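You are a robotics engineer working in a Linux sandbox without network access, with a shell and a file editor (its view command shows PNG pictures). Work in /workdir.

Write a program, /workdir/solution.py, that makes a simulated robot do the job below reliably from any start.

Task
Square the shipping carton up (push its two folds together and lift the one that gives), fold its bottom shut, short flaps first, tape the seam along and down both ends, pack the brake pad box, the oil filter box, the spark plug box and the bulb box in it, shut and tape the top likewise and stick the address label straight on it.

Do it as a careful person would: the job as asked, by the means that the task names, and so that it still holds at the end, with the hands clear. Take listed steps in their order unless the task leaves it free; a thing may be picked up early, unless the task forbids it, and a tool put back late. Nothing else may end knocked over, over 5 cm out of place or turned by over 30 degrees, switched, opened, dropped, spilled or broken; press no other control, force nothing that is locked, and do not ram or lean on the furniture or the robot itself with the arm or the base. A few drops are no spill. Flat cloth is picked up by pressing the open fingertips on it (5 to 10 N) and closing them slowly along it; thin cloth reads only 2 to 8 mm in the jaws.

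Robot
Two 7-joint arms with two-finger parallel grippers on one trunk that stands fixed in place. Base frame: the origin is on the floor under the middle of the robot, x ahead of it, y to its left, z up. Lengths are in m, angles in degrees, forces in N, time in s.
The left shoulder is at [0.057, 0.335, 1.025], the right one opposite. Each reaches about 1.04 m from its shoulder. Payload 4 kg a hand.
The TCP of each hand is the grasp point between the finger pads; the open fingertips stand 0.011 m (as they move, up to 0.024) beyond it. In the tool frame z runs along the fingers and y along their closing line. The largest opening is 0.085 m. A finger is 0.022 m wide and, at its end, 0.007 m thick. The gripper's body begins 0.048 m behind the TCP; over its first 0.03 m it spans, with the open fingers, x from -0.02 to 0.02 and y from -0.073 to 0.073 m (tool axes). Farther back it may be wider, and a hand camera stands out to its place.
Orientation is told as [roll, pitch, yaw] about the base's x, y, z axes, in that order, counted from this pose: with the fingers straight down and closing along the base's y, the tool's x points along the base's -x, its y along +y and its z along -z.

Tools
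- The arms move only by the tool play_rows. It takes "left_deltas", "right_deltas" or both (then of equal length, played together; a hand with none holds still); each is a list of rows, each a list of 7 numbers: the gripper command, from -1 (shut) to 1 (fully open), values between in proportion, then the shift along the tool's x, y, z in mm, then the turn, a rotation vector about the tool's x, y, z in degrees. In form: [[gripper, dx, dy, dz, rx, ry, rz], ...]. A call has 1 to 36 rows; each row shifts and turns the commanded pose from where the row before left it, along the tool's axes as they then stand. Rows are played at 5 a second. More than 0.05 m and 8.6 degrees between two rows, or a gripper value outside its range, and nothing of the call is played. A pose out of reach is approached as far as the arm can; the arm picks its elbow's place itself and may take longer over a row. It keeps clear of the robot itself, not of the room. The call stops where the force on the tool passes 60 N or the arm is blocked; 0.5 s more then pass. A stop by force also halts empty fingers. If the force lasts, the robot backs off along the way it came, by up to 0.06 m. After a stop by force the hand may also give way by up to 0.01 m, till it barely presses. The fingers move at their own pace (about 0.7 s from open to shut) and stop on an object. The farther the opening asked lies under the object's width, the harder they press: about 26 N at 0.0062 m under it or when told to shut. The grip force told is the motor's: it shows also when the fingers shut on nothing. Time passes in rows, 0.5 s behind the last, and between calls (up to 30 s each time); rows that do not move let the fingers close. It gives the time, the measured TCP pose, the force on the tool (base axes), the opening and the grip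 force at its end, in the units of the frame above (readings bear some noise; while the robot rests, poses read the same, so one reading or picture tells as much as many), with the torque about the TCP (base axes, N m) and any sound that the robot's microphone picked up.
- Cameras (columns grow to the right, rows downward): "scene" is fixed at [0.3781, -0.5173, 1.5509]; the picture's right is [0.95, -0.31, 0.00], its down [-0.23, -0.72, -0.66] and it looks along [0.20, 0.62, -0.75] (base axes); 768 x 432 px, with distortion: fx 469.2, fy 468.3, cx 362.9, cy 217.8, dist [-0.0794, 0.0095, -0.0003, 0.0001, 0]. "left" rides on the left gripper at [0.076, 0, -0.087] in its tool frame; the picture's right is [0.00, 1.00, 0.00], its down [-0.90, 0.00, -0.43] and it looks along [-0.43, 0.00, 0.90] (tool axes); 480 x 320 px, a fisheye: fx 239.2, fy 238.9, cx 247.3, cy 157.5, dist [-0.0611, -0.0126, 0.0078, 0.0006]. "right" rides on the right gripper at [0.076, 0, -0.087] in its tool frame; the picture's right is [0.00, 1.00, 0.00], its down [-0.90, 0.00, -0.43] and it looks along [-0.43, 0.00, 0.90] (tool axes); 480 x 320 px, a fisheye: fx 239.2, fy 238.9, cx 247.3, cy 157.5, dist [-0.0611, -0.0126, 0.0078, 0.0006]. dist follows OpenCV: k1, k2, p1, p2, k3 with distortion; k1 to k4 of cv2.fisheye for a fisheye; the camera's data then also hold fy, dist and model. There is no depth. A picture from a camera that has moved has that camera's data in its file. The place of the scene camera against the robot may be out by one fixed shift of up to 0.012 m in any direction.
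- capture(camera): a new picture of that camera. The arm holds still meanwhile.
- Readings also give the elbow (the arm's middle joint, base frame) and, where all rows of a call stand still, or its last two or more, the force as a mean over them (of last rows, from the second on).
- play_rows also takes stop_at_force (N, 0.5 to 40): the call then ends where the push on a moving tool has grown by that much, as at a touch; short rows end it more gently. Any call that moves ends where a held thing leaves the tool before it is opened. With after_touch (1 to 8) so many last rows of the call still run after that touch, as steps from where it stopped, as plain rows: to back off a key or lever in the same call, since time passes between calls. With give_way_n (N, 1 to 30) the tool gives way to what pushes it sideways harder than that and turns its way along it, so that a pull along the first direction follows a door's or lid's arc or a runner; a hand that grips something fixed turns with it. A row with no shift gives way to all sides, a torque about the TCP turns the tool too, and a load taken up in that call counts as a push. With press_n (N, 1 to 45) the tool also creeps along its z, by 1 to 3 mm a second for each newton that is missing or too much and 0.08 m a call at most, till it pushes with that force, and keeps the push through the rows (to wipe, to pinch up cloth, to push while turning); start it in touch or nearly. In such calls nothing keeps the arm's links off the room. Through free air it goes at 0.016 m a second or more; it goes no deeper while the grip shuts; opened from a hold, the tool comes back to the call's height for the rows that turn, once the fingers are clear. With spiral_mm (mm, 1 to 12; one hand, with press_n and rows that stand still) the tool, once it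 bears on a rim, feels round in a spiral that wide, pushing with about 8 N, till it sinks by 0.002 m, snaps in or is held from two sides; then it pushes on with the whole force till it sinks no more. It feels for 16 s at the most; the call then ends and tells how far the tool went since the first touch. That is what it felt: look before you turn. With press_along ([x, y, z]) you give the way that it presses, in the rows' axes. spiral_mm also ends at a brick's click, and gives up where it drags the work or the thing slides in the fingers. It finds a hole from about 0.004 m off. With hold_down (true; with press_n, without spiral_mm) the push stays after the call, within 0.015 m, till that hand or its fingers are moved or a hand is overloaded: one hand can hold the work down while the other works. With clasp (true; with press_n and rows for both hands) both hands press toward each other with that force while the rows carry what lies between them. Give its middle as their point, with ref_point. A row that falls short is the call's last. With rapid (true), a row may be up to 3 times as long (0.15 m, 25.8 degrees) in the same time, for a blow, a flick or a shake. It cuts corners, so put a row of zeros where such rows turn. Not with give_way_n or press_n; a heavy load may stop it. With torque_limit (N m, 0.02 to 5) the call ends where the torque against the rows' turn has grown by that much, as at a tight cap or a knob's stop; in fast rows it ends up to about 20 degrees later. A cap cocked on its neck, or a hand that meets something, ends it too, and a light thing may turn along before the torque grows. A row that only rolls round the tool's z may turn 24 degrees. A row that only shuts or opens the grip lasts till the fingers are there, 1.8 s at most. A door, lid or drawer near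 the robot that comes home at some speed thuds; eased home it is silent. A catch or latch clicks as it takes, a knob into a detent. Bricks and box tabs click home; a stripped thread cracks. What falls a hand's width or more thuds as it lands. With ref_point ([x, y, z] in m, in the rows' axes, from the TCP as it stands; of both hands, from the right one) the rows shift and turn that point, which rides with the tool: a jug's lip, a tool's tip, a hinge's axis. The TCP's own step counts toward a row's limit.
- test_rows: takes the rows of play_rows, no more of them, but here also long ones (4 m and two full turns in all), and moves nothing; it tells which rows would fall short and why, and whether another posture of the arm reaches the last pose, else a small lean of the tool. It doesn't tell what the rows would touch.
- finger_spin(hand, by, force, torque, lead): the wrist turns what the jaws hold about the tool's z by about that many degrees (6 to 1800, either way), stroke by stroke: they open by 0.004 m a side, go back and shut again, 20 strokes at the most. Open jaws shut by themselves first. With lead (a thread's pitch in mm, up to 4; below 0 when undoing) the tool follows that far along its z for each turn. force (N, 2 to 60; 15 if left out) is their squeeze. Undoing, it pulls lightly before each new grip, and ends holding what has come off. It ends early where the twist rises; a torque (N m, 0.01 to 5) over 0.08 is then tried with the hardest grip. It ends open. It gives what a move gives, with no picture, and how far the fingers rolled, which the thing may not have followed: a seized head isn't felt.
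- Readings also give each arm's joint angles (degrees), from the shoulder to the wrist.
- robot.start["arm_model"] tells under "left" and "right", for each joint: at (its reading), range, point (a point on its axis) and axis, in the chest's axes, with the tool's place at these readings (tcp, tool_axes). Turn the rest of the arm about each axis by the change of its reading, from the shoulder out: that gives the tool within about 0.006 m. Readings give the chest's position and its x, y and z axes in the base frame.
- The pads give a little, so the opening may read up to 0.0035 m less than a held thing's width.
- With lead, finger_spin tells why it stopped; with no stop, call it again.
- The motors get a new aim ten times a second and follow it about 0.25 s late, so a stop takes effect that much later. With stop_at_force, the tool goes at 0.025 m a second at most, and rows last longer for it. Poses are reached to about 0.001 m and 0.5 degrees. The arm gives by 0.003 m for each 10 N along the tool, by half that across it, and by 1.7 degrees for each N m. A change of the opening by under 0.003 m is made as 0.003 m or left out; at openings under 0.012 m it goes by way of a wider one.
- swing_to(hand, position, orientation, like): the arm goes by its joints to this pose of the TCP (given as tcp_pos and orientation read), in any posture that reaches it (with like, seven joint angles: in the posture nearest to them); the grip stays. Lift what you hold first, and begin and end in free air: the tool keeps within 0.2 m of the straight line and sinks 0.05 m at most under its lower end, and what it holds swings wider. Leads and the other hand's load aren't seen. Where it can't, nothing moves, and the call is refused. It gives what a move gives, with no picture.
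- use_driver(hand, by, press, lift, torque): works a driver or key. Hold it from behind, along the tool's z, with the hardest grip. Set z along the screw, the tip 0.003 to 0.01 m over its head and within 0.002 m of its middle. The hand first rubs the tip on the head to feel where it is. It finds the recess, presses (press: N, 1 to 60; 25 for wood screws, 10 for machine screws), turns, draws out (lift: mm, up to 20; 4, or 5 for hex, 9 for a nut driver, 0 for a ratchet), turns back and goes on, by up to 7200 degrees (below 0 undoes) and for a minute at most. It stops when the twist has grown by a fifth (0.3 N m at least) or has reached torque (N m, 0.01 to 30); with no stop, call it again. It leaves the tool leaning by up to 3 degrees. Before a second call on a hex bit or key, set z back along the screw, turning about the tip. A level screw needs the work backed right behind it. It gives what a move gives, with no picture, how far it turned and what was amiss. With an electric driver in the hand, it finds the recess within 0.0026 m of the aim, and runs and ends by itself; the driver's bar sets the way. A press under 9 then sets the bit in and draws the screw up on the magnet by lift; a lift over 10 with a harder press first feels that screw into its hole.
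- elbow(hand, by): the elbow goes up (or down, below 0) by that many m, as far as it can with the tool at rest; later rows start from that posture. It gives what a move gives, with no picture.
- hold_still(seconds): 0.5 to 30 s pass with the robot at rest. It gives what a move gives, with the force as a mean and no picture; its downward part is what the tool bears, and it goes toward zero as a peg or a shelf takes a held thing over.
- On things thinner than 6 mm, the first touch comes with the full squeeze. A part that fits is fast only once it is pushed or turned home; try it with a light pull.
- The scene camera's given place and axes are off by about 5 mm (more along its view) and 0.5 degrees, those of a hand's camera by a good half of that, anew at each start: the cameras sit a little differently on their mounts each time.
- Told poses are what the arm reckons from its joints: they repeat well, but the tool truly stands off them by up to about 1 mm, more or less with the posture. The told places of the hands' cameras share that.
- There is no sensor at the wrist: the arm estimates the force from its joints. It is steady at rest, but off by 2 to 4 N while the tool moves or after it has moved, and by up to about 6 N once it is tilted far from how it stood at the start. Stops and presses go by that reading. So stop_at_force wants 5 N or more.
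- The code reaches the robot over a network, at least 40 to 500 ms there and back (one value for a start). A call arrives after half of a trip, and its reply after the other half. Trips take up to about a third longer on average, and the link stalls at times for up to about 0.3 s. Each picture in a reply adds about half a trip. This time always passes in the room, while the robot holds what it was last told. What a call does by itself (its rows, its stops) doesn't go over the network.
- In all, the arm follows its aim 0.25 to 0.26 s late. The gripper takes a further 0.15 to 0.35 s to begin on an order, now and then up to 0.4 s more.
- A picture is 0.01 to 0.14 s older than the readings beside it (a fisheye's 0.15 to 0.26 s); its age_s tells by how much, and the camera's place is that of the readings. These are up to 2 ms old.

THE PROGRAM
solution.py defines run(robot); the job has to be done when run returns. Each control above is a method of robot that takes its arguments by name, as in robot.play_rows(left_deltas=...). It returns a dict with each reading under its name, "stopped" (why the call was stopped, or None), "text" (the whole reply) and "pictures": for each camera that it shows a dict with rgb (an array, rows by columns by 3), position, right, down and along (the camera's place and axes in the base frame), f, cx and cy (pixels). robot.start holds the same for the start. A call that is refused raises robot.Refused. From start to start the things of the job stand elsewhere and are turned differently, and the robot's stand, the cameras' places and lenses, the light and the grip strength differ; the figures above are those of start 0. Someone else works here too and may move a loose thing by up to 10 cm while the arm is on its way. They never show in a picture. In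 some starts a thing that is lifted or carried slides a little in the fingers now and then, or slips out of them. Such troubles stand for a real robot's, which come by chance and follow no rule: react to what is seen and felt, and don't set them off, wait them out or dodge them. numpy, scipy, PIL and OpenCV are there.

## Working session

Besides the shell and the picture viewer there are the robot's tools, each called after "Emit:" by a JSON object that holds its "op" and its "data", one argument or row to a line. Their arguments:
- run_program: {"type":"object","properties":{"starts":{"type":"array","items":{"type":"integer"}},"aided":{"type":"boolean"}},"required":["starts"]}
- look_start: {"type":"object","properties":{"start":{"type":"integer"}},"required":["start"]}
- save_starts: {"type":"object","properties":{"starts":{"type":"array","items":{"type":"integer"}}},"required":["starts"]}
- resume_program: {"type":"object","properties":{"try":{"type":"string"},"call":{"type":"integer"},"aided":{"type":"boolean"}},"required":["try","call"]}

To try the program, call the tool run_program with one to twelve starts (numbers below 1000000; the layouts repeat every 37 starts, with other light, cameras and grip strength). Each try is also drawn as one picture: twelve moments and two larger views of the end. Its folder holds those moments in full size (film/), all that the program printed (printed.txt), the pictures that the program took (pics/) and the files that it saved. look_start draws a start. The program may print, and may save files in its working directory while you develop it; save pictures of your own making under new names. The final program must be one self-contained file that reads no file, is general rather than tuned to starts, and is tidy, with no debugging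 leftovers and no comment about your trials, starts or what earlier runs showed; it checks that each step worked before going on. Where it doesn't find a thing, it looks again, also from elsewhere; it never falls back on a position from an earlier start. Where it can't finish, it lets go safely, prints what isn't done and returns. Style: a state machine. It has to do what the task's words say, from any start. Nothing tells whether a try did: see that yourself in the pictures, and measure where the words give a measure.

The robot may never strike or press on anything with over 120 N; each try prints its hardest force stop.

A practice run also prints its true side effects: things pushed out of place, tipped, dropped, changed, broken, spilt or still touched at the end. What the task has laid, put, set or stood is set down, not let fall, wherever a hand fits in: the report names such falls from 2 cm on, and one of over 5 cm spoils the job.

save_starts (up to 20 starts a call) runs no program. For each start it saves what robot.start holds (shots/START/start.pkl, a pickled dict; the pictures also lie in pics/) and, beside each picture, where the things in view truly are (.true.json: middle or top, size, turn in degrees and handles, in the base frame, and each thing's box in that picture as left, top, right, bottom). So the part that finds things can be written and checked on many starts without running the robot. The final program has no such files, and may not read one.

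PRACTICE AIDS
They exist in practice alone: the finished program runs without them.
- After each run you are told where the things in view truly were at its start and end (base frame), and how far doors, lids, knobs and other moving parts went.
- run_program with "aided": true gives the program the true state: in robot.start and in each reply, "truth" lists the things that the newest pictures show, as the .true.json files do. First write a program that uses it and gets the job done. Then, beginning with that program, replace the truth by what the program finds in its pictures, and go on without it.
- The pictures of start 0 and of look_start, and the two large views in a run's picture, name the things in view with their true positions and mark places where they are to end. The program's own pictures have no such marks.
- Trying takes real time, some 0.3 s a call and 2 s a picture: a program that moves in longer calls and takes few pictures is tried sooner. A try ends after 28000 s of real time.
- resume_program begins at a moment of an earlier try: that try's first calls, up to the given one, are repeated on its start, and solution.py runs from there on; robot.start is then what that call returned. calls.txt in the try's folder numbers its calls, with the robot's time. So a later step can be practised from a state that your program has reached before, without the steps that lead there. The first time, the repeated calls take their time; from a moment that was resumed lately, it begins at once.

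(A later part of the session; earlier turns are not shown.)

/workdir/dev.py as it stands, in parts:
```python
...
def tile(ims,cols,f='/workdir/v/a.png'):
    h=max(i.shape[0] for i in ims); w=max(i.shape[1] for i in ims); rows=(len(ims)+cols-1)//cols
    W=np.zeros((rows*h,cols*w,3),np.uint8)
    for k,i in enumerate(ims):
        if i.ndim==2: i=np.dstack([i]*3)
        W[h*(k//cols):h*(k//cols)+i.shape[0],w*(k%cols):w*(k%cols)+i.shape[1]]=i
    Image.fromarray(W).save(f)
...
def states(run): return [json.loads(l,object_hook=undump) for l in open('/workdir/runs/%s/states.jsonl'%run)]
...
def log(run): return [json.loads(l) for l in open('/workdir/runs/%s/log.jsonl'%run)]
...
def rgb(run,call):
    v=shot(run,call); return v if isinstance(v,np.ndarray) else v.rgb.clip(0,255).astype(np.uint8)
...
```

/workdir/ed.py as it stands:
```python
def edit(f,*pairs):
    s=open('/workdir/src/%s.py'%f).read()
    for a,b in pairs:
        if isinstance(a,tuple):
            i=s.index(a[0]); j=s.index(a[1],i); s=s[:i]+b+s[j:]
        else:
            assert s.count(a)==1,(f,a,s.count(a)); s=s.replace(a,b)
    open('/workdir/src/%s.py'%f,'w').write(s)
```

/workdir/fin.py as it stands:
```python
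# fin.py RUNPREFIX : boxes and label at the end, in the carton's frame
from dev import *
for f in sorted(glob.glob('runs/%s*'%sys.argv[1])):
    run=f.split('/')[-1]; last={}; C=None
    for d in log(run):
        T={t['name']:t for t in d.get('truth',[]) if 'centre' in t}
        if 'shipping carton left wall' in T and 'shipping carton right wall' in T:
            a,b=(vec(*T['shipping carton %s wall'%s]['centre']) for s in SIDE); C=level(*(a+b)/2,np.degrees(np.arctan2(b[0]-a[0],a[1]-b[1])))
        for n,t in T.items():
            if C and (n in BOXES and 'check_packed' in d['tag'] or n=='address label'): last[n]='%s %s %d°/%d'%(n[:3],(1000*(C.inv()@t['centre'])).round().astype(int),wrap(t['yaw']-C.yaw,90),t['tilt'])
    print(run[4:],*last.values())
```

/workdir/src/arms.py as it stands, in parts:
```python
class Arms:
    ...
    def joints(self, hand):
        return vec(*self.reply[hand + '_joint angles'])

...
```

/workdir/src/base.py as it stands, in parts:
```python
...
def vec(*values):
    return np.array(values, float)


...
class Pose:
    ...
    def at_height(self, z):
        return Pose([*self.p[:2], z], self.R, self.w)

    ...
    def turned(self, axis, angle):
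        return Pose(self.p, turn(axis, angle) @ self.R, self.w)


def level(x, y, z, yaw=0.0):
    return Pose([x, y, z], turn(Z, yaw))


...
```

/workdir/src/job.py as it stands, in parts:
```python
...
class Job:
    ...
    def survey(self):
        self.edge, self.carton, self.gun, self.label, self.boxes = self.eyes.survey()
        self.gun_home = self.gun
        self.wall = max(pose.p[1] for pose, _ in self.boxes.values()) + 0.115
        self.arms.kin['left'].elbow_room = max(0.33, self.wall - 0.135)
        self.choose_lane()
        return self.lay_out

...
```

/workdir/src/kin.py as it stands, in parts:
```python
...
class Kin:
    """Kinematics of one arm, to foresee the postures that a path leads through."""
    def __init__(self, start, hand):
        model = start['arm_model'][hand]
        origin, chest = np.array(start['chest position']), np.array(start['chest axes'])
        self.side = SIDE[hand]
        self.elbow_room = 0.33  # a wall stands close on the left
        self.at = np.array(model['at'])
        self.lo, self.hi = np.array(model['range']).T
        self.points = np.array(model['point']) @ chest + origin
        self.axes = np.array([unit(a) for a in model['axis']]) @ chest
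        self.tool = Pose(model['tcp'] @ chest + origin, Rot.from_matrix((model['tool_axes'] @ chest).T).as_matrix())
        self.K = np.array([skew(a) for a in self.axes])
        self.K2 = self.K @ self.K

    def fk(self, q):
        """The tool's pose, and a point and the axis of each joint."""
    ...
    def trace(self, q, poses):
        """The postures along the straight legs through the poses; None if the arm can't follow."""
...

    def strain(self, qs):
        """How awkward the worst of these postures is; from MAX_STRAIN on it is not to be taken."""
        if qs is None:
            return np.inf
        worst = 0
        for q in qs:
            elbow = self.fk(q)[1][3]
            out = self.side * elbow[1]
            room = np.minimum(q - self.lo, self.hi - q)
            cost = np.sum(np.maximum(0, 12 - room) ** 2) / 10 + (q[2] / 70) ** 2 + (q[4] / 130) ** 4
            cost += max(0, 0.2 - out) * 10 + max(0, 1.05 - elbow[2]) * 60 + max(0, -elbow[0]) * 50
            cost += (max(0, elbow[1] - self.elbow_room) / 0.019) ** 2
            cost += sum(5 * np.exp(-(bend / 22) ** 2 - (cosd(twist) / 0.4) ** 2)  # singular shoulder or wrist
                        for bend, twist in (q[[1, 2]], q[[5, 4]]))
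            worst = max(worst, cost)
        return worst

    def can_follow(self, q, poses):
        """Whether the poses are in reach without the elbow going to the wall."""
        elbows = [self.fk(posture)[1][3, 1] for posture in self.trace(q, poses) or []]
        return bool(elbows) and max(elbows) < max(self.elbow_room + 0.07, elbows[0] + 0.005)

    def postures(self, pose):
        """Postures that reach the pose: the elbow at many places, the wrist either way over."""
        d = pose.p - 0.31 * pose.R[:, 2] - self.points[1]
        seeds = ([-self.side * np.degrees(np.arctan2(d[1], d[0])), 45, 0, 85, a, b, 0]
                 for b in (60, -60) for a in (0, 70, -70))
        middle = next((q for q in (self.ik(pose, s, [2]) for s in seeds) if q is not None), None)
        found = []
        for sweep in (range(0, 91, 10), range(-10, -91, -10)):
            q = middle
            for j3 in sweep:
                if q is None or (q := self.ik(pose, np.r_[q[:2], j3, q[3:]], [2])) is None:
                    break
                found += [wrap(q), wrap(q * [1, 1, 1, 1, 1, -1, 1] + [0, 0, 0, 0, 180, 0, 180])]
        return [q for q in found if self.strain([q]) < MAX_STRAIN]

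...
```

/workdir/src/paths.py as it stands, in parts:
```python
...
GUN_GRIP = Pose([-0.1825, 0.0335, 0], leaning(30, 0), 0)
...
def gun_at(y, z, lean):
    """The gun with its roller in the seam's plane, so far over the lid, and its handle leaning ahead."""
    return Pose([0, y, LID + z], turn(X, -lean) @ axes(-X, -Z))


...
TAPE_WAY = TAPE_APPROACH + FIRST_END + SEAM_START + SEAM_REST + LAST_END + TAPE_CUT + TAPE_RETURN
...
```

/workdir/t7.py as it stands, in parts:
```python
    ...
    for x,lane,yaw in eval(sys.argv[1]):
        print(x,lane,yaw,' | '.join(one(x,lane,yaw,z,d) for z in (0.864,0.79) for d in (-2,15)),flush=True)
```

```bash
cd /workdir && cat > t9.py <<'E'
from dev import *
M=states('065_start27')[0]['model']; k=Kin(M,'right')
def trunk(q):
    t,P,A=k.fk(q); S=np.linspace(P[3],P[5],12); return np.sqrt(S[:,0]**2+S[:,1]**2+np.maximum(0,S[:,2]-1.2)**2).min()
def go(x,y,yaw,z,droop):
    C=level(x,y,z,yaw); g=GUN_GRIP.turned(Y,-droop)
    way=[C@gun_at(*s)@g for s in TAPE_WAY]; way=[way[0].at_height(1.17),*way]
    print('---',x,y,yaw,z,droop)
    for q in sorted(k.postures(way[0]),key=lambda q:(q[5]>0,q[2])):
        qs=k.trace(q,way[1:])
        if qs is None: print(q.round(),None); continue
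        qs=np.array(qs); i=np.argmin([trunk(a) for a in qs])
        print(q.round().astype(int),'str %.1f trunk %.3f j4 %.0f |j6| %.0f..%.0f j5 %.0f..%.0f'%(k.strain(qs),trunk(qs[i]),qs[:,3].max(),qs[:,5].min(),qs[:,5].max(),qs[:,4].min(),qs[:,4].max()),qs[i].round().astype(int))
if __name__=='__main__':
    print(k.lo,k.hi)
    for z in (0.864,0.79):
        for d in (0,13): go(0.606,-0.076,47,z,d)
E
python3 t9.py
```

```text
[-175. -126. -175.    2. -175. -117. -175.] [175. 126. 175. 145. 175. 117. 175.]
--- 0.606 -0.076 47 0.864 0
[ -43   56  -90   73 -141  -42   21] str 1024.2 trunk 0.137 j4 130 |j6| -53..57 j5 -263..-135 [  83   31   12  129 -238   54   69]
[ -42   50  -80   73 -158  -38   32] str 1009.1 trunk 0.148 j4 130 |j6| -51..63 j5 -263..-156 [  73   31   -2  128 -239   60   74]
[-38  40 -60  73 170 -37  53] str 8.5 trunk 0.148 j4 129 |j6| -51..77 j5 100..170 [ 45  15 -37 116 100  57 107]
[-35  37 -50  73 157 -39  62] str 3.0 trunk 0.148 j4 129 |j6| -53..83 j5 102..157 [ 34  19 -52 116 102  63 108]
[-30  34 -40  74 146 -41  69] str 5.8 trunk 0.148 j4 129 |j6| -56..88 j5 100..146 [ 27  23 -63 115 103  69 110]
[-25  32 -30  74 137 -44  74] str 55.5 trunk 0.148 j4 128 |j6| -59..92 j5 59..137 [ 24  27 -70 115 105  74 111]
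[-20  30 -20  74 130 -47  78] str 1469.7 trunk 0.129 j4 130 |j6| -62..37 j5 -84..130 [ 89  31  20 129 -57 -50 246]
[-14  29 -10  74 123 -50  82] str 1465.6 trunk 0.124 j4 130 |j6| -66..36 j5 -84..124 [ 92  32  23 129 -56 -49 245]
[ -8  28   0  75 118 -53  84] str 1456.9 trunk 0.116 j4 131 |j6| -69..35 j5 -84..118 [ 96  33  30 129 -55 -46 242]
[ -2  28  10  75 113 -57  86] str 1439.7 trunk 0.101 j4 131 |j6| -73..34 j5 -85..113 [100  37  38 131 -49 -45 236]
[  4  29  20  75 108 -61  88] str 1388.4 trunk 0.080 j4 131 |j6| -77..33 j5 -88..108 [107  41  48 131 -44 -39 229]
[ 10  30  30  75 103 -65  89] str 618.5 trunk 0.053 j4 131 |j6| -81..34 j5 -48..103 [113  46  58 131 -36 -34 218]
[ 15  31  40  76  98 -69  90] str 297.3 trunk 0.026 j4 131 |j6| -85..44 j5 -24..99 [118  52  69 131 -23 -28 201]
[ 20  34  50  76  94 -74  90] str 90.5 trunk 0.017 j4 131 |j6| -88..1 j5 -4..104 [121  59  77 131  -4 -26 179]
[ 24  37  60  76  88 -79  90] str 10.6 trunk 0.009 j4 131 |j6| -92..1 j5 18..96 [123  68  86 131  18 -26 153]
[ 28  41  70  76  82 -85  89] str 12.0 trunk 0.009 j4 131 |j6| -96..2 j5 38..92 [125  72  94 130  40 -29 126]
[ 30  46  80  76  75 -92  88] str 13.8 trunk 0.005 j4 131 |j6| -100..-33 j5 51..88 [120  76 112 129  62 -45 111]
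[ 31  51  90  76  67 -99  85] str 18.4 trunk 0.012 j4 131 |j6| -105..-57 j5 58..83 [119  81 125 124  75 -62  84]
[ -43   56  -90   73   39   42 -159] str 46.5 trunk 0.137 j4 130 |j6| -57..53 j5 -83..45 [  83   31   12  129  -58  -54 -111]
[ -42   50  -80   73   22   38 -148] str 1.3 trunk 0.148 j4 130 |j6| -63..51 j5 -82..24 [ 73  12  -3 117 -82 -47 -75]
[ -41   45  -70   73    5   36 -137] str 1.3 trunk 0.148 j4 129 |j6| -70..50 j5 -81..5 [ 58  13 -20 116 -81 -52 -74]
[ -38   40  -60   73  -10   37 -127] str 1.3 trunk 0.148 j4 129 |j6| -77..51 j5 -80..-10 [ 45  15 -38 116 -80 -57 -73]
[ -35   37  -50   73  -23   39 -118] str 2.0 trunk 0.148 j4 129 |j6| -83..53 j5 -78..-23 [ 34  19 -52 116 -78 -63 -72]
[ -30   34  -40   74  -34   41 -111] str 5.4 trunk 0.148 j4 129 |j6| -88..56 j5 -78..-34 [ 27  23 -63 116 -77 -69 -70]
[ -25   32  -30   74  -43   44 -106] str 4.5 trunk 0.148 j4 129 |j6| -92..59 j5 -121..-43 [ 24  27 -70 116 -75 -74 -69]
[ -20   30  -20   74  -50   47 -102] str 1032.7 trunk 0.128 j4 130 |j6| -38..62 j5 -264..-50 [  89   31   20  129 -237   50   67]
[-14  29 -10  74 -57  50 -98] str 1036.2 trunk 0.124 j4 130 |j6| -37..66 j5 -264..-56 [  92   32   23  129 -236   49   65]
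[ -8  28   0  75 -62  53 -96] str 1043.9 trunk 0.115 j4 131 |j6| -36..69 j5 -264..-62 [  96   33   30  129 -235   46   63]
[ -2  28  10  75 -67  57 -94] str 1060.4 trunk 0.100 j4 131 |j6| -34..73 j5 -265..-67 [ 100   37   38  131 -229   45   56]
[  4  29  20  75 -72  61 -92] str 1165.0 trunk 0.079 j4 131 |j6| -33..77 j5 -270..-72 [ 107   41   48  131 -225   39   49]
[ 10  30  30  75 -77  65 -91] str 432.6 trunk 0.052 j4 131 |j6| -33..81 j5 -227..-77 [ 113   46   58  131 -216   34   38]
[ 15  31  40  76 -82  69 -90] str 180.8 trunk 0.025 j4 131 |j6| -44..85 j5 -204..-81 [ 118   52   69  131 -203   28   21]
[ 20  34  50  76 -86  74 -90] str 59.2 trunk 0.017 j4 131 |j6| -1..88 j5 -184..-76 [ 121   60   77  131 -184   26   -1]
[ 24  37  60  76 -92  79 -90] str 13.1 trunk 0.009 j4 131 |j6| -1..92 j5 -162..-84 [ 123   68   86  131 -162   27  -27]
[ 28  41  70  76 -98  85 -91] str 13.3 trunk 0.009 j4 131 |j6| -1..96 j5 -142..-88 [ 125   73   94  130 -140   29  -54]
[  30   46   80   76 -105   92  -92] str 14.7 trunk 0.005 j4 131 |j6| 33..100 j5 -129..-92 [ 120   76  112  129 -118   45  -69]
[  31   51   90   76 -113   99  -95] str 19.1 trunk 0.012 j4 131 |j6| 58..105 j5 -122..-97 [ 119   81  125  124 -106   62  -96]
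--- 0.606 -0.076 47 0.864 13
[ -33   54  -90   58 -135  -63   18] str 3.5 trunk 0.151 j4 117 |j6| -83..-25 j5 -147..-75 [ 46  39 -46 115 -78 -81 -79]
[ -33   49  -80   58 -147  -59   23] str 24.9 trunk 0.151 j4 117 |j6| -75..-18 j5 -177..-77 [ 53  34 -33 115 -80 -73 -81]
[ -32   45  -70   58 -159  -57   29] str 153.5 trunk 0.148 j4 118 |j6| -73..-15 j5 -201..-80 [ 64  31 -18 116 -83 -64 -82]
[ -30   42  -60   58 -170  -56   35] str 291.7 trunk 0.137 j4 118 |j6| -72..-13 j5 -216..-82 [ 75  30  -2 116 -85 -56 -83]
[-23  36 -40  59 170 -56  46] str 1262.5 trunk 0.100 j4 119 |j6| -73..-11 j5 127..274 [ 99  35  33 119 274 -40 -88]
[-19  34 -30  59 162 -57  51] str 1185.4 trunk 0.056 j4 119 |j6| -74..-11 j5 123..271 [113  42  55 119 271 -25 -88]
[-14  33 -20  59 154 -58  55] str 680.2 trunk 0.004 j4 120 |j6| -76..-3 j5 121..245 [123  56  77 120 243  -3 -67]
[-10  32 -10  60 146 -60  59] str 451.6 trunk 0.005 j4 120 |j6| -78..-2 j5 120..229 [123  58  79 120 219  -2 -43]
[ -4  31   0  60 140 -62  62] str 274.9 trunk 0.006 j4 120 |j6| -80..-2 j5 119..214 [123  58  79 120 203  -2 -28]
[  1  31  10  60 133 -65  65] str 156.4 trunk 0.006 j4 120 |j6| -82..-2 j5 118..201 [124  54  79 118 190  -5 -15]
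[  6  31  20  60 127 -67  67] str 75.2 trunk 0.005 j4 120 |j6| -85..-2 j5 114..189 [125  55  80 118 177  -5  -2]
[ 11  32  30  61 121 -71  70] str 22.7 trunk 0.006 j4 120 |j6| -88..-2 j5 108..175 [125  56  84 118 166  -5  13]
[ 15  34  40  61 115 -74  72] str 12.2 trunk 0.007 j4 119 |j6| -90..-2 j5 101..160 [125  57  85 118 151  -6  28]
[ 19  36  50  61 109 -78  73] str 12.6 trunk 0.010 j4 119 |j6| -93..-3 j5 94..143 [126  59  87 118 134  -8  44]
[ 23  38  60  61 102 -82  74] str 13.2 trunk 0.011 j4 119 |j6| -96..-5 j5 88..130 [126  59  92 117 112 -17  60]
[ 26  42  70  61  95 -88  75] str 14.4 trunk 0.009 j4 119 |j6| -99..-20 j5 81..123 [124  65 104 116 105 -27  74]
[ 28  46  80  61  87 -93  75] str 14.4 trunk 0.019 j4 119 |j6| -102..-42 j5 74..110 [121  70 115 114  96 -54  67]
[ 28  50  90  61  79 -99  74] str 18.4 trunk 0.042 j4 119 |j6| -106..-61 j5 66..100 [115  82 127 114  89 -71  66]
[ -33   54  -90   58   45   63 -162] str 937.8 trunk 0.151 j4 117 |j6| 25..83 j5 33..105 [  46   39  -46  115  102   81 -259]
[ -33   49  -80   58   33   59 -157] str 974.9 trunk 0.151 j4 117 |j6| 18..75 j5 3..103 [  53   34  -33  115  100   73 -261]
[ -32   45  -70   58   21   57 -151] str 1009.9 trunk 0.148 j4 117 |j6| 15..73 j5 -21..100 [  64   31  -18  116   97   64 -262]
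[ -30   42  -60   58   10   56 -145] str 1039.0 trunk 0.137 j4 118 |j6| 13..72 j5 -36..98 [  75   30   -2  116   95   56 -263]
[ -27   39  -50   59    0   55 -139] str 1064.5 trunk 0.123 j4 118 |j6| 12..72 j5 -46..96 [  87   30   14  117   92   49 -263]
[ -23   36  -40   59  -10   56 -134] str 1090.2 trunk 0.100 j4 119 |j6| 11..73 j5 -53..94 [  99   35   32  119   94   40 -267]
[ -19   34  -30   59  -18   57 -129] str 1112.7 trunk 0.056 j4 119 |j6| 11..74 j5 -57..91 [ 113   42   55  119   91   25 -268]
[ -14   33  -20   59  -26   58 -125] str 717.2 trunk 0.004 j4 119 |j6| 4..76 j5 -59..65 [ 123   56   77  119   64    4 -247]
[ -10   32  -10   60  -34   60 -121] str 373.7 trunk 0.005 j4 119 |j6| 2..78 j5 -60..49 [ 123   58   79  119   39    2 -223]
[  -4   31    0   60  -40   62 -118] str 209.8 trunk 0.006 j4 119 |j6| 2..80 j5 -61..34 [ 123   58   79  119   24    2 -208]
[   1   31   10   60  -47   65 -115] str 108.4 trunk 0.006 j4 120 |j6| 2..82 j5 -63..21 [ 124   54   79  118   10    5 -194]
[   6   31   20   60  -53   67 -113] str 45.2 trunk 0.005 j4 120 |j6| 2..85 j5 -66..9 [ 125   55   80  118   -3    5 -182]
[  11   32   30   61  -59   71 -110] str 12.9 trunk 0.006 j4 120 |j6| 2..88 j5 -72..-5 [ 125   56   84  118  -14    5 -167]
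[  15   34   40   61  -65   74 -108] str 10.2 trunk 0.006 j4 120 |j6| 2..90 j5 -79..-20 [ 125   57   85  118  -29    6 -152]
[  19   36   50   61  -71   78 -107] str 11.1 trunk 0.010 j4 120 |j6| 3..93 j5 -86..-37 [ 126   59   87  118  -46    8 -135]
[  23   38   60   61  -78   82 -106] str 12.8 trunk 0.011 j4 120 |j6| 5..96 j5 -92..-50 [ 126   59   92  117  -68   17 -120]
[  26   42   70   61  -85   88 -105] str 14.3 trunk 0.008 j4 120 |j6| 20..99 j5 -99..-57 [ 124   65  104  117  -76   27 -106]
[  28   46   80   61  -93   93 -105] str 14.4 trunk 0.019 j4 120 |j6| 42..102 j5 -106..-70 [ 121   70  115  114  -84   54 -113]
[  28   50   90   61 -101   99 -106] str 18.5 trunk 0.042 j4 119 |j6| 61..106 j5 -114..-80 [ 115   82  127  114  -91   71 -113]
--- 0.606 -0.076 47 0.79 0
[ -43   56  -90   73 -141  -42   21] str 767.5 trunk 0.141 j4 133 |j6| -49..71 j5 -250..-119 [  73   20   -3  123 -250   52   86]
[ -42   50  -80   73 -158  -38   32] str 767.3 trunk 0.142 j4 133 |j6| -47..77 j5 -250..-145 [  62   21  -17  123 -250   57   88]
[-38  40 -60  73 170 -37  53] str 9.3 trunk 0.142 j4 132 |j6| -46..90 j5 112..170 [ 41  28 -46 122 112  70  94]
[-35  37 -50  73 157 -39  62] str 2.8 trunk 0.142 j4 132 |j6| -48..96 j5 113..157 [ 34  32 -57 122 113  77  97]
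[-30  34 -40  74 146 -41  69] str 4.9 trunk 0.142 j4 132 |j6| -51..101 j5 100..146 [ 30  38 -67 122 114  84 100]
[-25  32 -30  74 137 -44  74] str 31.4 trunk 0.142 j4 132 |j6| -55..105 j5 70..137 [ 27  43 -74 122 116  91 103]
[-20  30 -20  74 130 -47  78] str 1034.1 trunk 0.140 j4 133 |j6| -67..36 j5 -70..130 [ 80  20   5 124 -70 -49 265]
[-14  29 -10  74 123 -50  82] str 1014.1 trunk 0.131 j4 133 |j6| -65..-9 j5 -69..125 [ 81  43   9 130 -52 -62 236]
[ -8  28   0  75 118 -53  84] str 979.0 trunk 0.114 j4 134 |j6| -66..-16 j5 -69..119 [ 86  44  16 130 -51 -58 233]
[ -2  28  10  75 113 -57  86] str 922.0 trunk 0.089 j4 134 |j6| -70..-17 j5 -68..113 [ 91  48  25 131 -48 -56 227]
[  4  29  20  75 108 -61  88] str 805.3 trunk 0.057 j4 134 |j6| -74..-18 j5 -64..108 [ 98  51  35 131 -44 -51 220]
[ 10  30  30  75 103 -65  89] str 521.6 trunk 0.015 j4 134 |j6| -78..-18 j5 -50..103 [105  56  46 132 -39 -44 211]
[ 15  31  40  76  98 -69  90] str 241.6 trunk 0.007 j4 135 |j6| -82..-13 j5 -29..98 [113  58  57 131 -29 -35 197]
[ 20  34  50  76  94 -74  90] str 80.9 trunk 0.007 j4 135 |j6| -86..-11 j5 -16..94 [118  65  67 131 -15 -30 179]
[ 24  37  60  76  88 -79  90] str 11.3 trunk 0.002 j4 135 |j6| -90..-11 j5 -0..88 [120  71  78 132   3 -29 162]
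[ 28  41  70  76  82 -85  89] str 11.3 trunk 0.005 j4 135 |j6| -94..-13 j5 16..83 [114  62  89 134  29 -39 145]
[ 30  46  80  76  75 -92  88] str 14.8 trunk 0.005 j4 135 |j6| -99..-20 j5 31..78 [120  79  98 133  41 -40 124]
[ 31  51  90  76  67 -99  85] str 19.6 trunk 0.001 j4 135 |j6| -104..-42 j5 44..73 [126  77 113 125  72 -42  95]
[ -43   56  -90   73   39   42 -159] str 106.6 trunk 0.141 j4 133 |j6| -71..49 j5 -70..61 [ 73  20  -3 124 -70 -52 -94]
[ -42   50  -80   73   22   38 -148] str 4.9 trunk 0.142 j4 133 |j6| -77..47 j5 -70..35 [ 62  21 -17 123 -70 -57 -92]
[ -41   45  -70   73    5   36 -137] str 1.4 trunk 0.142 j4 132 |j6| -84..46 j5 -69..10 [ 51  24 -32 123 -69 -63 -89]
[ -38   40  -60   73  -10   37 -127] str 1.4 trunk 0.142 j4 132 |j6| -90..46 j5 -68..-10 [ 41  28 -46 122 -68 -70 -86]
[ -35   37  -50   73  -23   39 -118] str 1.6 trunk 0.142 j4 132 |j6| -96..48 j5 -67..-23 [ 34  32 -57 122 -67 -77 -83]
[ -30   34  -40   74  -34   41 -111] str 4.8 trunk 0.142 j4 132 |j6| -101..51 j5 -81..-34 [ 30  38 -66 122 -66 -84 -80]
[ -25   32  -30   74  -43   44 -106] str 2.8 trunk 0.142 j4 132 |j6| -105..55 j5 -110..-43 [ 27  43 -74 122 -64 -91 -77]
[ -20   30  -20   74  -50   47 -102] str 764.5 trunk 0.139 j4 133 |j6| -37..67 j5 -250..-50 [  80   20    6  124 -250   49   85]
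[-14  29 -10  74 -57  50 -98] str 761.1 trunk 0.130 j4 133 |j6| 9..65 j5 -249..-55 [  81   43    9  130 -232   62   56]
[ -8  28   0  75 -62  53 -96] str 752.4 trunk 0.114 j4 134 |j6| 16..66 j5 -249..-61 [  86   44   16  130 -231   58   53]
[ -2  28  10  75 -67  57 -94] str 732.1 trunk 0.089 j4 134 |j6| 17..70 j5 -248..-67 [  91   48   26  131 -228   56   47]
[  4  29  20  75 -72  61 -92] str 672.9 trunk 0.056 j4 134 |j6| 18..74 j5 -244..-72 [  98   51   35  131 -225   50   41]
[ 10  30  30  75 -77  65 -91] str 468.4 trunk 0.015 j4 134 |j6| 18..78 j5 -230..-77 [ 105   56   46  132 -219   44   31]
[ 15  31  40  76 -82  69 -90] str 229.6 trunk 0.007 j4 135 |j6| 12..82 j5 -210..-82 [ 113   58   58  131 -210   34   17]
[ 20  34  50  76 -86  74 -90] str 121.9 trunk 0.007 j4 135 |j6| 11..86 j5 -196..-86 [ 118   65   67  131 -195   30   -1]
[ 24  37  60  76 -92  79 -90] str 44.0 trunk 0.002 j4 135 |j6| 11..90 j5 -180..-92 [ 120   71   78  132 -177   29  -18]
[ 28  41  70  76 -98  85 -91] str 13.9 trunk 0.005 j4 135 |j6| 13..94 j5 -164..-97 [ 114   62   89  134 -151   39  -35]
[  30   46   80   76 -105   92  -92] str 16.6 trunk 0.005 j4 135 |j6| 21..99 j5 -149..-102 [ 120   79   98  133 -140   40  -56]
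[  31   51   90   76 -113   99  -95] str 20.8 trunk 0.001 j4 135 |j6| 42..104 j5 -136..-107 [ 126   77  113  125 -108   42  -85]
--- 0.606 -0.076 47 0.79 13
[ -33   54  -90   58 -135  -63   18] str 5.0 trunk 0.149 j4 121 |j6| -79..-7 j5 -149..-70 [ 49  27 -40 110 -89 -69 -70]
[ -33   49  -80   58 -147  -59   23] str 192.6 trunk 0.012 j4 124 |j6| -67..9 j5 -206..-129 [ 120   56   72  121 -173    2  -20]
[ -32   45  -70   58 -159  -57   29] str 291.8 trunk 0.012 j4 124 |j6| -66..8 j5 -216..-150 [ 120   56   71  121 -188    2   -5]
[ -30   42  -60   58 -170  -56   35] str 415.3 trunk 0.011 j4 124 |j6| -65..8 j5 -227..-165 [ 120   55   71  121 -202    3   10]
[-23  36 -40  59 170 -56  46] str 12.3 trunk 0.009 j4 124 |j6| -66..10 j5 111..170 [119  53  68 121 126   4  43]
[-19  34 -30  59 162 -57  51] str 13.0 trunk 0.010 j4 123 |j6| -73..17 j5 97..162 [117  56  62 120 104  13  65]
[-14  33 -20  59 154 -58  55] str 415.5 trunk 0.066 j4 123 |j6| -69..40 j5 -7..154 [ 99  46  33 120 104  39  74]
[-10  32 -10  60 146 -60  59] str 349.5 trunk 0.122 j4 122 |j6| -72..55 j5 1..146 [ 83  40   8 119 102  52  81]
[ -4  31   0  60 140 -62  62] str 260.6 trunk 0.145 j4 122 |j6| -74..67 j5 13..140 [ 64  23 -18 110  86  59 110]
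[  1  31  10  60 133 -65  65] str 180.2 trunk 0.148 j4 121 |j6| -77..76 j5 26..133 [ 53  25 -34 110  89  66 110]
[  6  31  20  60 127 -67  67] str 236.3 trunk 0.146 j4 122 |j6| -80..70 j5 16..127 [ 61  23 -23 110  87  62 110]
[ 11  32  30  61 121 -71  70] str 514.5 trunk 0.011 j4 124 |j6| -83..41 j5 -18..121 [120  56  72 121  23  -3 144]
[ 15  34  40  61 115 -74  72] str 517.2 trunk 0.011 j4 124 |j6| -86..41 j5 -18..115 [120  56  72 121  22  -3 145]
[ 19  36  50  61 109 -78  73] str 494.8 trunk 0.011 j4 124 |j6| -89..41 j5 -16..109 [120  57  73 121  28  -3 140]
[ 23  38  60  61 102 -82  74] str 455.1 trunk 0.010 j4 124 |j6| -92..41 j5 -11..102 [121  57  73 121  42  -3 125]
[ 26  42  70  61  95 -88  75] str 433.5 trunk 0.010 j4 124 |j6| -95..40 j5 -9..95 [122  60  77 121  69  -6  97]
[ 28  46  80  61  87 -93  75] str 14.6 trunk 0.012 j4 124 |j6| -100..-28 j5 74..110 [122  67  99 120  86 -37  74]
[ 28  50  90  61  79 -99  74] str 20.0 trunk 0.032 j4 124 |j6| -104..-48 j5 66..98 [121 105 110 121  79 -48  70]
[ -33   54  -90   58   45   63 -162] str 1208.4 trunk 0.149 j4 121 |j6| 8..79 j5 32..110 [  49   27  -40  110   91   69 -250]
[ -33   49  -80   58   33   59 -157] str 157.1 trunk 0.012 j4 124 |j6| -8..67 j5 -26..51 [ 120   56   72  121    8   -2 -200]
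[ -32   45  -70   58   21   57 -151] str 61.0 trunk 0.012 j4 124 |j6| -8..66 j5 -36..31 [ 120   55   71  121   -7   -2 -185]
[ -30   42  -60   58   10   56 -145] str 15.0 trunk 0.011 j4 124 |j6| -8..65 j5 -47..15 [ 120   55   71  121  -22   -3 -170]
[ -27   39  -50   59    0   55 -139] str 10.2 trunk 0.009 j4 124 |j6| -9..65 j5 -57..1 [ 119   54   70  121  -38   -3 -154]
[ -23   36  -40   59  -10   56 -134] str 11.2 trunk 0.009 j4 124 |j6| -10..66 j5 -69..-10 [ 119   53   68  121  -55   -4 -137]
[ -19   34  -30   59  -18   57 -129] str 12.3 trunk 0.006 j4 124 |j6| -18..73 j5 -83..-18 [ 117   55   65  121  -77  -13 -110]
[ -14   33  -20   59  -26   58 -125] str 59.2 trunk 0.071 j4 123 |j6| -41..69 j5 -186..-26 [  98   46   31  121  -76  -40 -106]
[ -10   32  -10   60  -34   60 -121] str 27.0 trunk 0.125 j4 123 |j6| -56..72 j5 -178..-34 [ 81  40   6 119 -78 -54 -99]
[  -4   31    0   60  -40   62 -118] str 4.3 trunk 0.146 j4 122 |j6| -68..74 j5 -166..-40 [ 63  23 -20 110 -94 -60 -70]
[   1   31   10   60  -47   65 -115] str 3.0 trunk 0.149 j4 121 |j6| -77..77 j5 -153..-47 [ 52  26 -35 110 -90 -67 -70]
[   6   31   20   60  -53   67 -113] str 5.0 trunk 0.146 j4 122 |j6| -69..80 j5 -164..-53 [ 61  23 -22 110 -93 -61 -70]
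[  11   32   30   61  -59   71 -110] str 126.9 trunk 0.011 j4 124 |j6| -41..83 j5 -198..-59 [ 120   57   72  121 -158    3  -35]
[  15   34   40   61  -65   74 -108] str 128.4 trunk 0.011 j4 124 |j6| -41..86 j5 -198..-65 [ 120   56   72  121 -158    3  -35]
[  19   36   50   61  -71   78 -107] str 111.7 trunk 0.011 j4 124 |j6| -41..89 j5 -196..-71 [ 120   57   73  121 -153    3  -40]
[  23   38   60   61  -78   82 -106] str 84.6 trunk 0.010 j4 124 |j6| -41..92 j5 -191..-78 [ 121   57   74  121 -138    3  -55]
[  26   42   70   61  -85   88 -105] str 71.4 trunk 0.010 j4 124 |j6| -40..95 j5 -189..-85 [ 122   60   77  121 -112    7  -83]
[  28   46   80   61  -93   93 -105] str 14.8 trunk 0.012 j4 124 |j6| 28..100 j5 -106..-70 [ 122   67   99  120  -95   37 -106]
[  28   50   90   61 -101   99 -106] str 20.3 trunk 0.032 j4 124 |j6| 49..104 j5 -114..-82 [ 121  105  110  121 -101   49 -110]
```

```bash
cd /workdir && python3 - <<'E'
from ed import *
edit('kin',("for sweep in (range(0, 91, 10), range(-10, -91, -10)):","for sweep in (range(0, 121, 10), range(-10, -121, -10)):"))
E
cat > t9.py <<'E'
from dev import *
M=states('065_start27')[0]['model']; k=Kin(M,'right')
def trunk(q):
    t,P,A=k.fk(q); S=np.linspace(P[3],P[5],12); return np.sqrt(S[:,0]**2+S[:,1]**2+np.maximum(0,S[:,2]-1.2)**2).min()
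def go(x,y,yaw,z,droop):
    C=level(x,y,z,yaw); g=GUN_GRIP.turned(Y,-droop)
    way=[C@gun_at(*s)@g for s in TAPE_WAY]; way=[way[0].at_height(1.17),*way]
    o=[]
    for q in sorted(k.postures(way[0]),key=lambda q:(q[5]>0,q[2])):
        qs=k.trace(q,way[1:])
        if qs is None: continue
        qs=np.array(qs); tr=min(trunk(a) for a in qs); s=k.strain(qs)
        if s<7 and tr>0.125: o.append('%s%.0f:%.1f'%('p' if q[5]>0 else 'n',q[2],s))
    print(x,y,yaw,z,droop,' '.join(o),flush=True)
if __name__=='__main__':
  for x,y,yaw in eval(sys.argv[1]):
    for z in (0.864,0.79):
        for d in eval(sys.argv[2]): go(x,y,yaw,z,d)
E
python3 t9.py "[(0.606,-0.076,47)]" "(-6,-3,0,3,6,9,12,15,18)"
```

```text
0.606 -0.076 47 0.864 -6 n-110:6.0 n-60:4.6 n-50:6.0 p-70:2.3 p-60:3.2 p-50:5.6 p-40:3.6
0.606 -0.076 47 0.864 -3 n-110:5.3 n-60:4.4 n-50:4.2 p-70:2.1 p-60:2.2 p-50:3.4 p-40:5.0
0.606 -0.076 47 0.864 0 n-120:6.9 n-110:4.6 n-50:3.0 n-40:5.8 p-80:1.3 p-70:1.3 p-60:1.3 p-50:2.0 p-40:5.4 p-30:4.5
0.606 -0.076 47 0.864 3 n-120:6.3 n-110:4.0 n-100:5.6 p-70:3.9 p-60:4.0 p-50:4.2 p-40:4.3 p-30:4.8 p-20:5.6
0.606 -0.076 47 0.864 6 n-120:5.6 n-110:3.5 n-100:4.8 p0:4.5
0.606 -0.076 47 0.864 9 n-120:4.9 n-110:3.4 n-100:4.0
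0.606 -0.076 47 0.864 12 n-120:4.3 n-110:3.4 n-100:3.6 n-90:3.6
0.606 -0.076 47 0.864 15 n-120:3.6 n-110:3.3 n-100:3.3 n-90:3.5 n-80:4.4
0.606 -0.076 47 0.864 18 n-120:3.6 n-110:3.3 n-100:3.2 n-90:3.3 n-80:3.3
0.606 -0.076 47 0.79 -6 n-60:3.3 p-80:1.4 p-70:1.4 p-60:1.6 p-50:4.3
0.606 -0.076 47 0.79 -3 n-60:3.4 n-50:3.1 p-80:1.4 p-70:1.4 p-60:1.5 p-50:2.4 p-40:3.4 p-30:4.5
0.606 -0.076 47 0.79 0 n-50:2.8 n-40:4.9 p-80:4.9 p-70:1.4 p-60:1.4 p-50:1.6 p-40:4.8 p-30:2.8
0.606 -0.076 47 0.79 3 n-110:6.7 n-50:3.0 n-40:2.7 p-80:5.1 p-70:1.5 p-60:1.4 p-50:1.4 p-40:1.9 p-30:4.3 p-20:3.7
0.606 -0.076 47 0.79 6 n-110:6.1 n-100:4.8 n-50:6.7 n-40:2.5 n-30:4.7 p-60:1.5 p-50:1.4 p-40:1.4 p-30:4.4 p-20:3.8
0.606 -0.076 47 0.79 9 n-110:5.6 n-100:3.6 n-40:5.1 p-40:5.2 p-30:4.7 p-20:3.9 p-10:3.9
0.606 -0.076 47 0.79 12 n-110:5.1 n-100:3.2 p-20:5.9 p-10:3.2 p0:2.8 p10:3.0
0.606 -0.076 47 0.79 15 n-120:6.4 n-110:4.6 n-100:3.1 n-90:3.4
0.606 -0.076 47 0.79 18 n-120:5.8 n-110:4.1 n-100:3.1 n-90:3.0 n-80:3.2
```

```bash
cd /workdir && python3 - <<'E'
from ed import *
edit('kin',
("""    def strain(self, qs):
        \"\"\"How awkward the worst""","""    def gaps(self, joints):
        \"\"\"The room that is left between the elbow and the wall, and between the forearm and the trunk.\"\"\"
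        forearm = np.linspace(joints[3], joints[5], 12)
        trunk = np.minimum(forearm[:, 2:], 1.2) * Z
        return vec(self.elbow_limit - joints[3, 1], np.linalg.norm(forearm - trunk, axis=1).min() - 0.105)

    def strain(self, qs):
        \"\"\"How awkward the worst"""),
("""            elbow = self.fk(q)[1][3]
            out = self.side * elbow[1]
""","""            joints = self.fk(q)[1]
            ahead, out, high = joints[3] * vec(1, self.side, 1)
"""),
("max(0, 1.05 - elbow[2]) * 60 + max(0, -elbow[0]) * 50","max(0, 1.05 - high) * 60 + max(0, -ahead) * 50"),
("cost += (max(0, elbow[1] - self.elbow_room) / 0.019) ** 2","cost += 13 * np.sum(np.maximum(0, 1 - self.gaps(joints) / (0.07, 0.035)) ** 2)"),
(('        """Whether the poses are in reach','    def postures'),'''        """Whether the poses are in reach without the arm closing in on the wall or the trunk."""
        gaps = [self.gaps(self.fk(posture)[1]) for posture in self.trace(q, poses) or []]
        return bool(gaps) and np.all(gaps > np.minimum(0, gaps[0] - 0.005))

'''),
("self.elbow_room = 0.33  #","self.elbow_limit = 0.4  #"))
edit('job',("elbow_room = max(0.33, self.wall - 0.135)","elbow_limit = max(0.4, self.wall - 0.065)"))
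E
sed -i 's/elbow_room/elbow_limit/g' src/dbg.py; cat ed.py; sed -n 52,85p src/kin.py; grep -n elbow_room *.py src/*.py
```

```text
def edit(f,*pairs):
    s=open('/workdir/src/%s.py'%f).read()
    for a,b in pairs:
        if isinstance(a,tuple):
            i=s.index(a[0]); j=s.index(a[1],i); s=s[:i]+b+s[j:]
        else:
            assert s.count(a)==1,(f,a,s.count(a)); s=s.replace(a,b)
    open('/workdir/src/%s.py'%f,'w').write(s)
        return out

    def gaps(self, joints):
        """The room that is left between the elbow and the wall, and between the forearm and the trunk."""
        forearm = np.linspace(joints[3], joints[5], 12)
        trunk = np.minimum(forearm[:, 2:], 1.2) * Z
        return vec(self.elbow_limit - joints[3, 1], np.linalg.norm(forearm - trunk, axis=1).min() - 0.105)

    def strain(self, qs):
        """How awkward the worst of these postures is; from MAX_STRAIN on it is not to be taken."""
        if qs is None:
            return np.inf
        worst = 0
        for q in qs:
            joints = self.fk(q)[1]
            ahead, out, high = joints[3] * vec(1, self.side, 1)
            room = np.minimum(q - self.lo, self.hi - q)
            cost = np.sum(np.maximum(0, 12 - room) ** 2) / 10 + (q[2] / 70) ** 2 + (q[4] / 130) ** 4
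            cost += max(0, 0.2 - out) * 10 + max(0, 1.05 - high) * 60 + max(0, -ahead) * 50
            cost += 13 * np.sum(np.maximum(0, 1 - self.gaps(joints) / (0.07, 0.035)) ** 2)
            cost += sum(5 * np.exp(-(bend / 22) ** 2 - (cosd(twist) / 0.4) ** 2)  # singular shoulder or wrist
                        for bend, twist in (q[[1, 2]], q[[5, 4]]))
            worst = max(worst, cost)
        return worst

    def can_follow(self, q, poses):
        """Whether the poses are in reach without the arm closing in on the wall or the trunk."""
        gaps = [self.gaps(self.fk(posture)[1]) for posture in self.trace(q, poses) or []]
        return bool(gaps) and np.all(gaps > np.minimum(0, gaps[0] - 0.005))

    def postures(self, pose):
        """Postures that reach the pose: the elbow at many places, the wrist either way over."""
        d = pose.p - 0.31 * pose.R[:, 2] - self.points[1]
        seeds = ([-self.side * np.degrees(np.arctan2(d[1], d[0])), 45, 0, 85, a, b, 0]
solution.py:181:        self.elbow_room = 0.33  # a wall stands close on the left
solution.py:236:            cost += (max(0, elbow[1] - self.elbow_room) / 0.019) ** 2
solution.py:245:        return bool(elbows) and max(elbows) < max(self.elbow_room + 0.07, elbows[0] + 0.005)
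solution.py:1303:        self.arms.kin['left'].elbow_room = max(0.33, self.wall - 0.135)
solution.py:1672:              arms=dict(aim=job.arms.aim, holding=job.arms.holding), room=job.arms.kin['left'].elbow_room, model=MODEL)
solution.py:1705:        job.arms.kin['left'].elbow_room = RESUME['room']; state = getattr(job, RESUME['state'])
```

```bash
cd /workdir && python3 - <<'E'
from ed import *
edit('kin',("np.all(gaps > np.minimum(0, gaps[0] - 0.005))","np.all(np.min(gaps, 0) > np.minimum(0, gaps[0] - 0.005))"))
E
sed -i 's/for d in (-2,15)/for d in (0,6,12,18)/' t7.py
(timeout 560 python3 t7.py "[(0.61,-0.14,41),(0.61,-0.076,47),(0.61,0,52)]" > d1.txt &  timeout 560 python3 t7.py "[(0.65,-0.14,41),(0.65,-0.06,49),(0.64,0,52)]" > d2.txt; wait); cat d1.txt d2.txt
```

```text
Traceback (most recent call last):
  File "/workdir/t7.py", line 17, in <module>
    print(x,lane,yaw,' | '.join(one(x,lane,yaw,z,d) for z in (0.864,0.79) for d in (0,6,12,18)),flush=True)
                     ~~~~~~~~~~^^^^^^^^^^^^^^^^^^^^^^^^^^^^^^^^^^^^^^^^^^^^^^^^^^^^^^^^^^^^^^^^
  File "/workdir/t7.py", line 17, in <genexpr>
    print(x,lane,yaw,' | '.join(one(x,lane,yaw,z,d) for z in (0.864,0.79) for d in (0,6,12,18)),flush=True)
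                                ~~~^^^^^^^^^^^^^^^^
  File "/workdir/t7.py", line 8, in one
    job.place(x-edge,lane,yaw); job.lift_gun(); job.tape(); job.leave_seam(); job.put_gun_back(); job.place(0.12,lane,0)
                                                            ~~~~~~~~~~~~~~^^
  File "<string>", line 295, in leave_seam
  File "<string>", line 116, in roller
AttributeError: 'NoneType' object has no attribute 'inv'
Traceback (most recent call last):
  File "/workdir/t7.py", line 17, in <module>
    print(x,lane,yaw,' | '.join(one(x,lane,yaw,z,d) for z in (0.864,0.79) for d in (0,6,12,18)),flush=True)
                     ~~~~~~~~~~^^^^^^^^^^^^^^^^^^^^^^^^^^^^^^^^^^^^^^^^^^^^^^^^^^^^^^^^^^^^^^^^
  File "/workdir/t7.py", line 17, in <genexpr>
    print(x,lane,yaw,' | '.join(one(x,lane,yaw,z,d) for z in (0.864,0.79) for d in (0,6,12,18)),flush=True)
                                ~~~^^^^^^^^^^^^^^^^
  File "/workdir/t7.py", line 8, in one
    job.place(x-edge,lane,yaw); job.lift_gun(); job.tape(); job.leave_seam(); job.put_gun_back(); job.place(0.12,lane,0)
                                                            ~~~~~~~~~~~~~~^^
  File "<string>", line 295, in leave_seam
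  File "<string>", line 116, in roller
AttributeError: 'NoneType' object has no attribute 'inv'
```

```bash
cd /workdir && sed -i 's/for d in (0,6,12,18)/for d in (0,5,10,14.9)/' t7.py
(timeout 560 python3 t7.py "[(0.61,-0.14,41),(0.61,-0.076,47),(0.61,0,52)]" > d1.txt &  timeout 560 python3 t7.py "[(0.65,-0.14,41),(0.65,-0.06,49),(0.64,0,52)]" > d2.txt; wait); cat d1.txt d2.txt
```

```text
0.61 -0.14 41  0.8  2.8 174 131 s3 |  0.8  3.4 174 127 s4 |  0.8  3.3 172 122 s4 |  0.8  3.3 156 124 s4 |  1.2  1.8 174 136 s4 |  1.2  1.2 174 132 s4 |  1.2  5.1 172 128 s5 |  1.2  3.1 158 124 s5
0.61 -0.076 47  0.8  2.1 174 130 s3 |  0.8  4.1 173 124 s4 |  0.8  3.4 171 123 s4 |  0.8  3.2 152 126 s4 |  0.6  1.3 174 132 s3 |  0.6  2.9 174 129 s3 |  0.6  4.7 172 125 s4 |  0.6  3.1 171 126 s4
0.61 0 52  0.9  1.1 174 124 s2 |  0.9  4.3 164 120 s4 |  0.9  3.2 144 124 s4 |  0.9  3.1 126 127 s4 |  0.6  1.6 174 125 s3 |  0.6  1.5 174 122 s2 |  0.6  3.4 173 124 s4 |  0.6  3.1 168 127 s4
0.65 -0.14 41  0.9  1.7 161 129 s3 |  0.9  4.9 154 125 s4 |  0.9  3.3 147 120 s4 |  0.9  3.2 131 124 s4 |  1.2  1.0 174 131 s4 |  1.2  1.6 174 128 s4 |  1.2  3.6 161 123 s5 |  1.2  3.1 142 124 s5
0.65 -0.06 49  0.9  1.3 174 127 s3 |  0.9  3.8 171 123 s4 | FAIL  right arm's reach | FAIL  right arm's reach |  0.7  1.3 174 128 s3 |  0.7  1.2 174 125 s3 |  0.7  3.9 172 123 s4 | FAIL  right arm's reach
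0.64 0 52  1.2  0.9 169 121 s2 |  1.2  4.3 152 120 s4 | FAIL  right arm's reach | FAIL  right arm's reach |  0.7  2.3 174 123 s3 |  0.7  1.7 174 120 s2 |  0.7  3.6 172 123 s4 | FAIL  right arm's reach
```

```bash
cd /workdir && grep -n -A12 "# take_label" runs/065_start22/out.txt | cut -c1-200; cat things.py | head -20; python3 things.py 065_start22 2>&1 | tail -12 | cut -c1-200
```

```text
121:# take_label call 418 t 868.9
122-   see 421 carton [0.5415, -0.0636, 0.79, -0.6925] [86.01 89.82 86.09 89.91] 0.97 | true [0.5415, -0.063, 0.79] -0.3 Ktf=90.2 ftf=90.3 lbf=89.7 ltf=90 lw=89.9 rbf=89.7 rtf=90
123-   see 423 label [0.7424, 0.234, 0.815, 15.6514] [] 0.83 | true ([0.742, 0.235, 0.815], -74.0, 0, '')
124-# stick_label call 429 t 891.4
125-# check_label call 443 t 932.2
126-   see 447 label [0.5801, -0.0684, 0.84, 86.6451] [] 0.98 | true ([0.579, -0.068, 0.84], 177.0, 0, '')
127-# tidy_up call 447 t 945.4
128-   see 451 tape gun [0.7965, -0.3723, 0.769, 13.371] 0.0 0.91 | true ([0.649, -0.354, 0.769], 13.0, 0, [[0.562, -0.392, 0.769]])
129-# end call 451 t 953.3
# things.py RUN [name-part ...] : where things moved, in the carton's frame when near it
from dev import *
run=sys.argv[1]; last={}; C=None
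for d in log(run):
    T={t['name']:t for t in d.get('truth',[]) if 'centre' in t}
    if 'shipping carton left wall' in T and 'shipping carton right wall' in T:
        a,b=(vec(*T['shipping carton %s wall'%s]['centre']) for s in SIDE); C=level(*(a+b)/2,np.degrees(np.arctan2(b[0]-a[0],a[1]-b[1])))
    for n,t in T.items():
        if any(w in n for w in sys.argv[2:]) and 'carton' not in n:
            k=np.r_[np.multiply(t['centre'],1000),t['yaw'],t['tilt']]
            if n not in last or abs(k-last[n]).max()>2.5:
                rel=C and np.linalg.norm(C.p-t['centre'])<0.13
                print(d['n'],d['tag'][-12:],n[:9],('in %s %d'%((1000*(C.inv()@t['centre'])).round().astype(int),wrap(t['yaw']-C.yaw,180)) if rel else k[:4].astype(int)),'tilt',t['tilt']); last[n]=k
```

```bash
cd /workdir && python3 things.py 065_start22 label | cut -c1-200; python3 - <<'E'
from dev import *
run='065_start22'
c=[d['n'] for d in log(run) if d['name']=='capture' and 422<=d['n']<=447]; print(c)
tile([rgb(run,n) for n in c],3)
E
for r in 060 061 062 063 064; do python3 fin.py $r | cut -c1-32 | tr '\n' ';'; done
```

```text
0  address l [742 235 815 -74] tilt 0
1 enexpr>:1064 label fee [745 235 777 -74] tilt 0
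428 e_label:1531 address l [743 235 820 -74] tilt 0
429 e_label:1532 address l [721 225 940 -79] tilt 51
429 e_label:1532 label fee [734 230 777 -79] tilt 0
430 k_label:1540 address l [719 225 938 -79] tilt 54
431 k_label:1542 address l [577 -86 953 175] tilt 54
435 k_label:1550 address l in [38 -6 58] -2 tilt 2
439 k_label:1554 address l in [37 -5 50] -2 tilt 0
[423, 432, 434, 447]
start14 add [39 -1 50] 0°/0 bra ;start16 add [42 -3 50] 0°/0 bra ;start22 add [36 -3 50] -2°/0 bra;start32 add [41 -2 50] 0°/0 bra ;start27 add [380 164 -49] 30°/0;start33 add [261 245  25] 18°/0;start6 add [41 -1 50] 0°/0 bra [;start7 add [41 -4 50] 0°/0 bra [;start11 add [40 -4 50] -1°/0 bra;start12 add [41 -3 50] 0°/0 bra ;start20 add [41 -3 50] 0°/0 bra ;start24 add [215 224  25] -9°/0 ;start27 add [247 271  25] -14°/0;start30 add [39  0 50] 0°/0 bra ;start33 add [39 -5 50] 0°/0 bra ;start35 add [39 -3 50] 0°/0 bra ;start18 add [41 -2 50] 0°/0 bra ;start21 add [41 -3 50] -1°/0 bra;start24 add [38 -3 50] 0°/0 bra ;start25 add [40  1 50] 0°/0 bra ;start26 add [39 -3 50] 0°/0 bra ;start27 add [375 184 -49] 29°/0;start35 add [40 -4 50] -1°/0 bra;start36 add [40 -4 50] 0°/0 bra ;start1 add [41 -2 50] 0°/0 bra [;start23 add [39 -4 50] 0°/0 bra ;start27 add [42 -1 50] 0°/0 bra ;start28 add [41 -4 50] 0°/0 bra ;start29 add [41 -2 50] 0°/0 bra ;start31 add [42 -2 50] 0°/0 bra ;start32 add [41 -2 50] 0°/0 bra ;start34 add [41 -3 50] 0°/0 bra ;
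```

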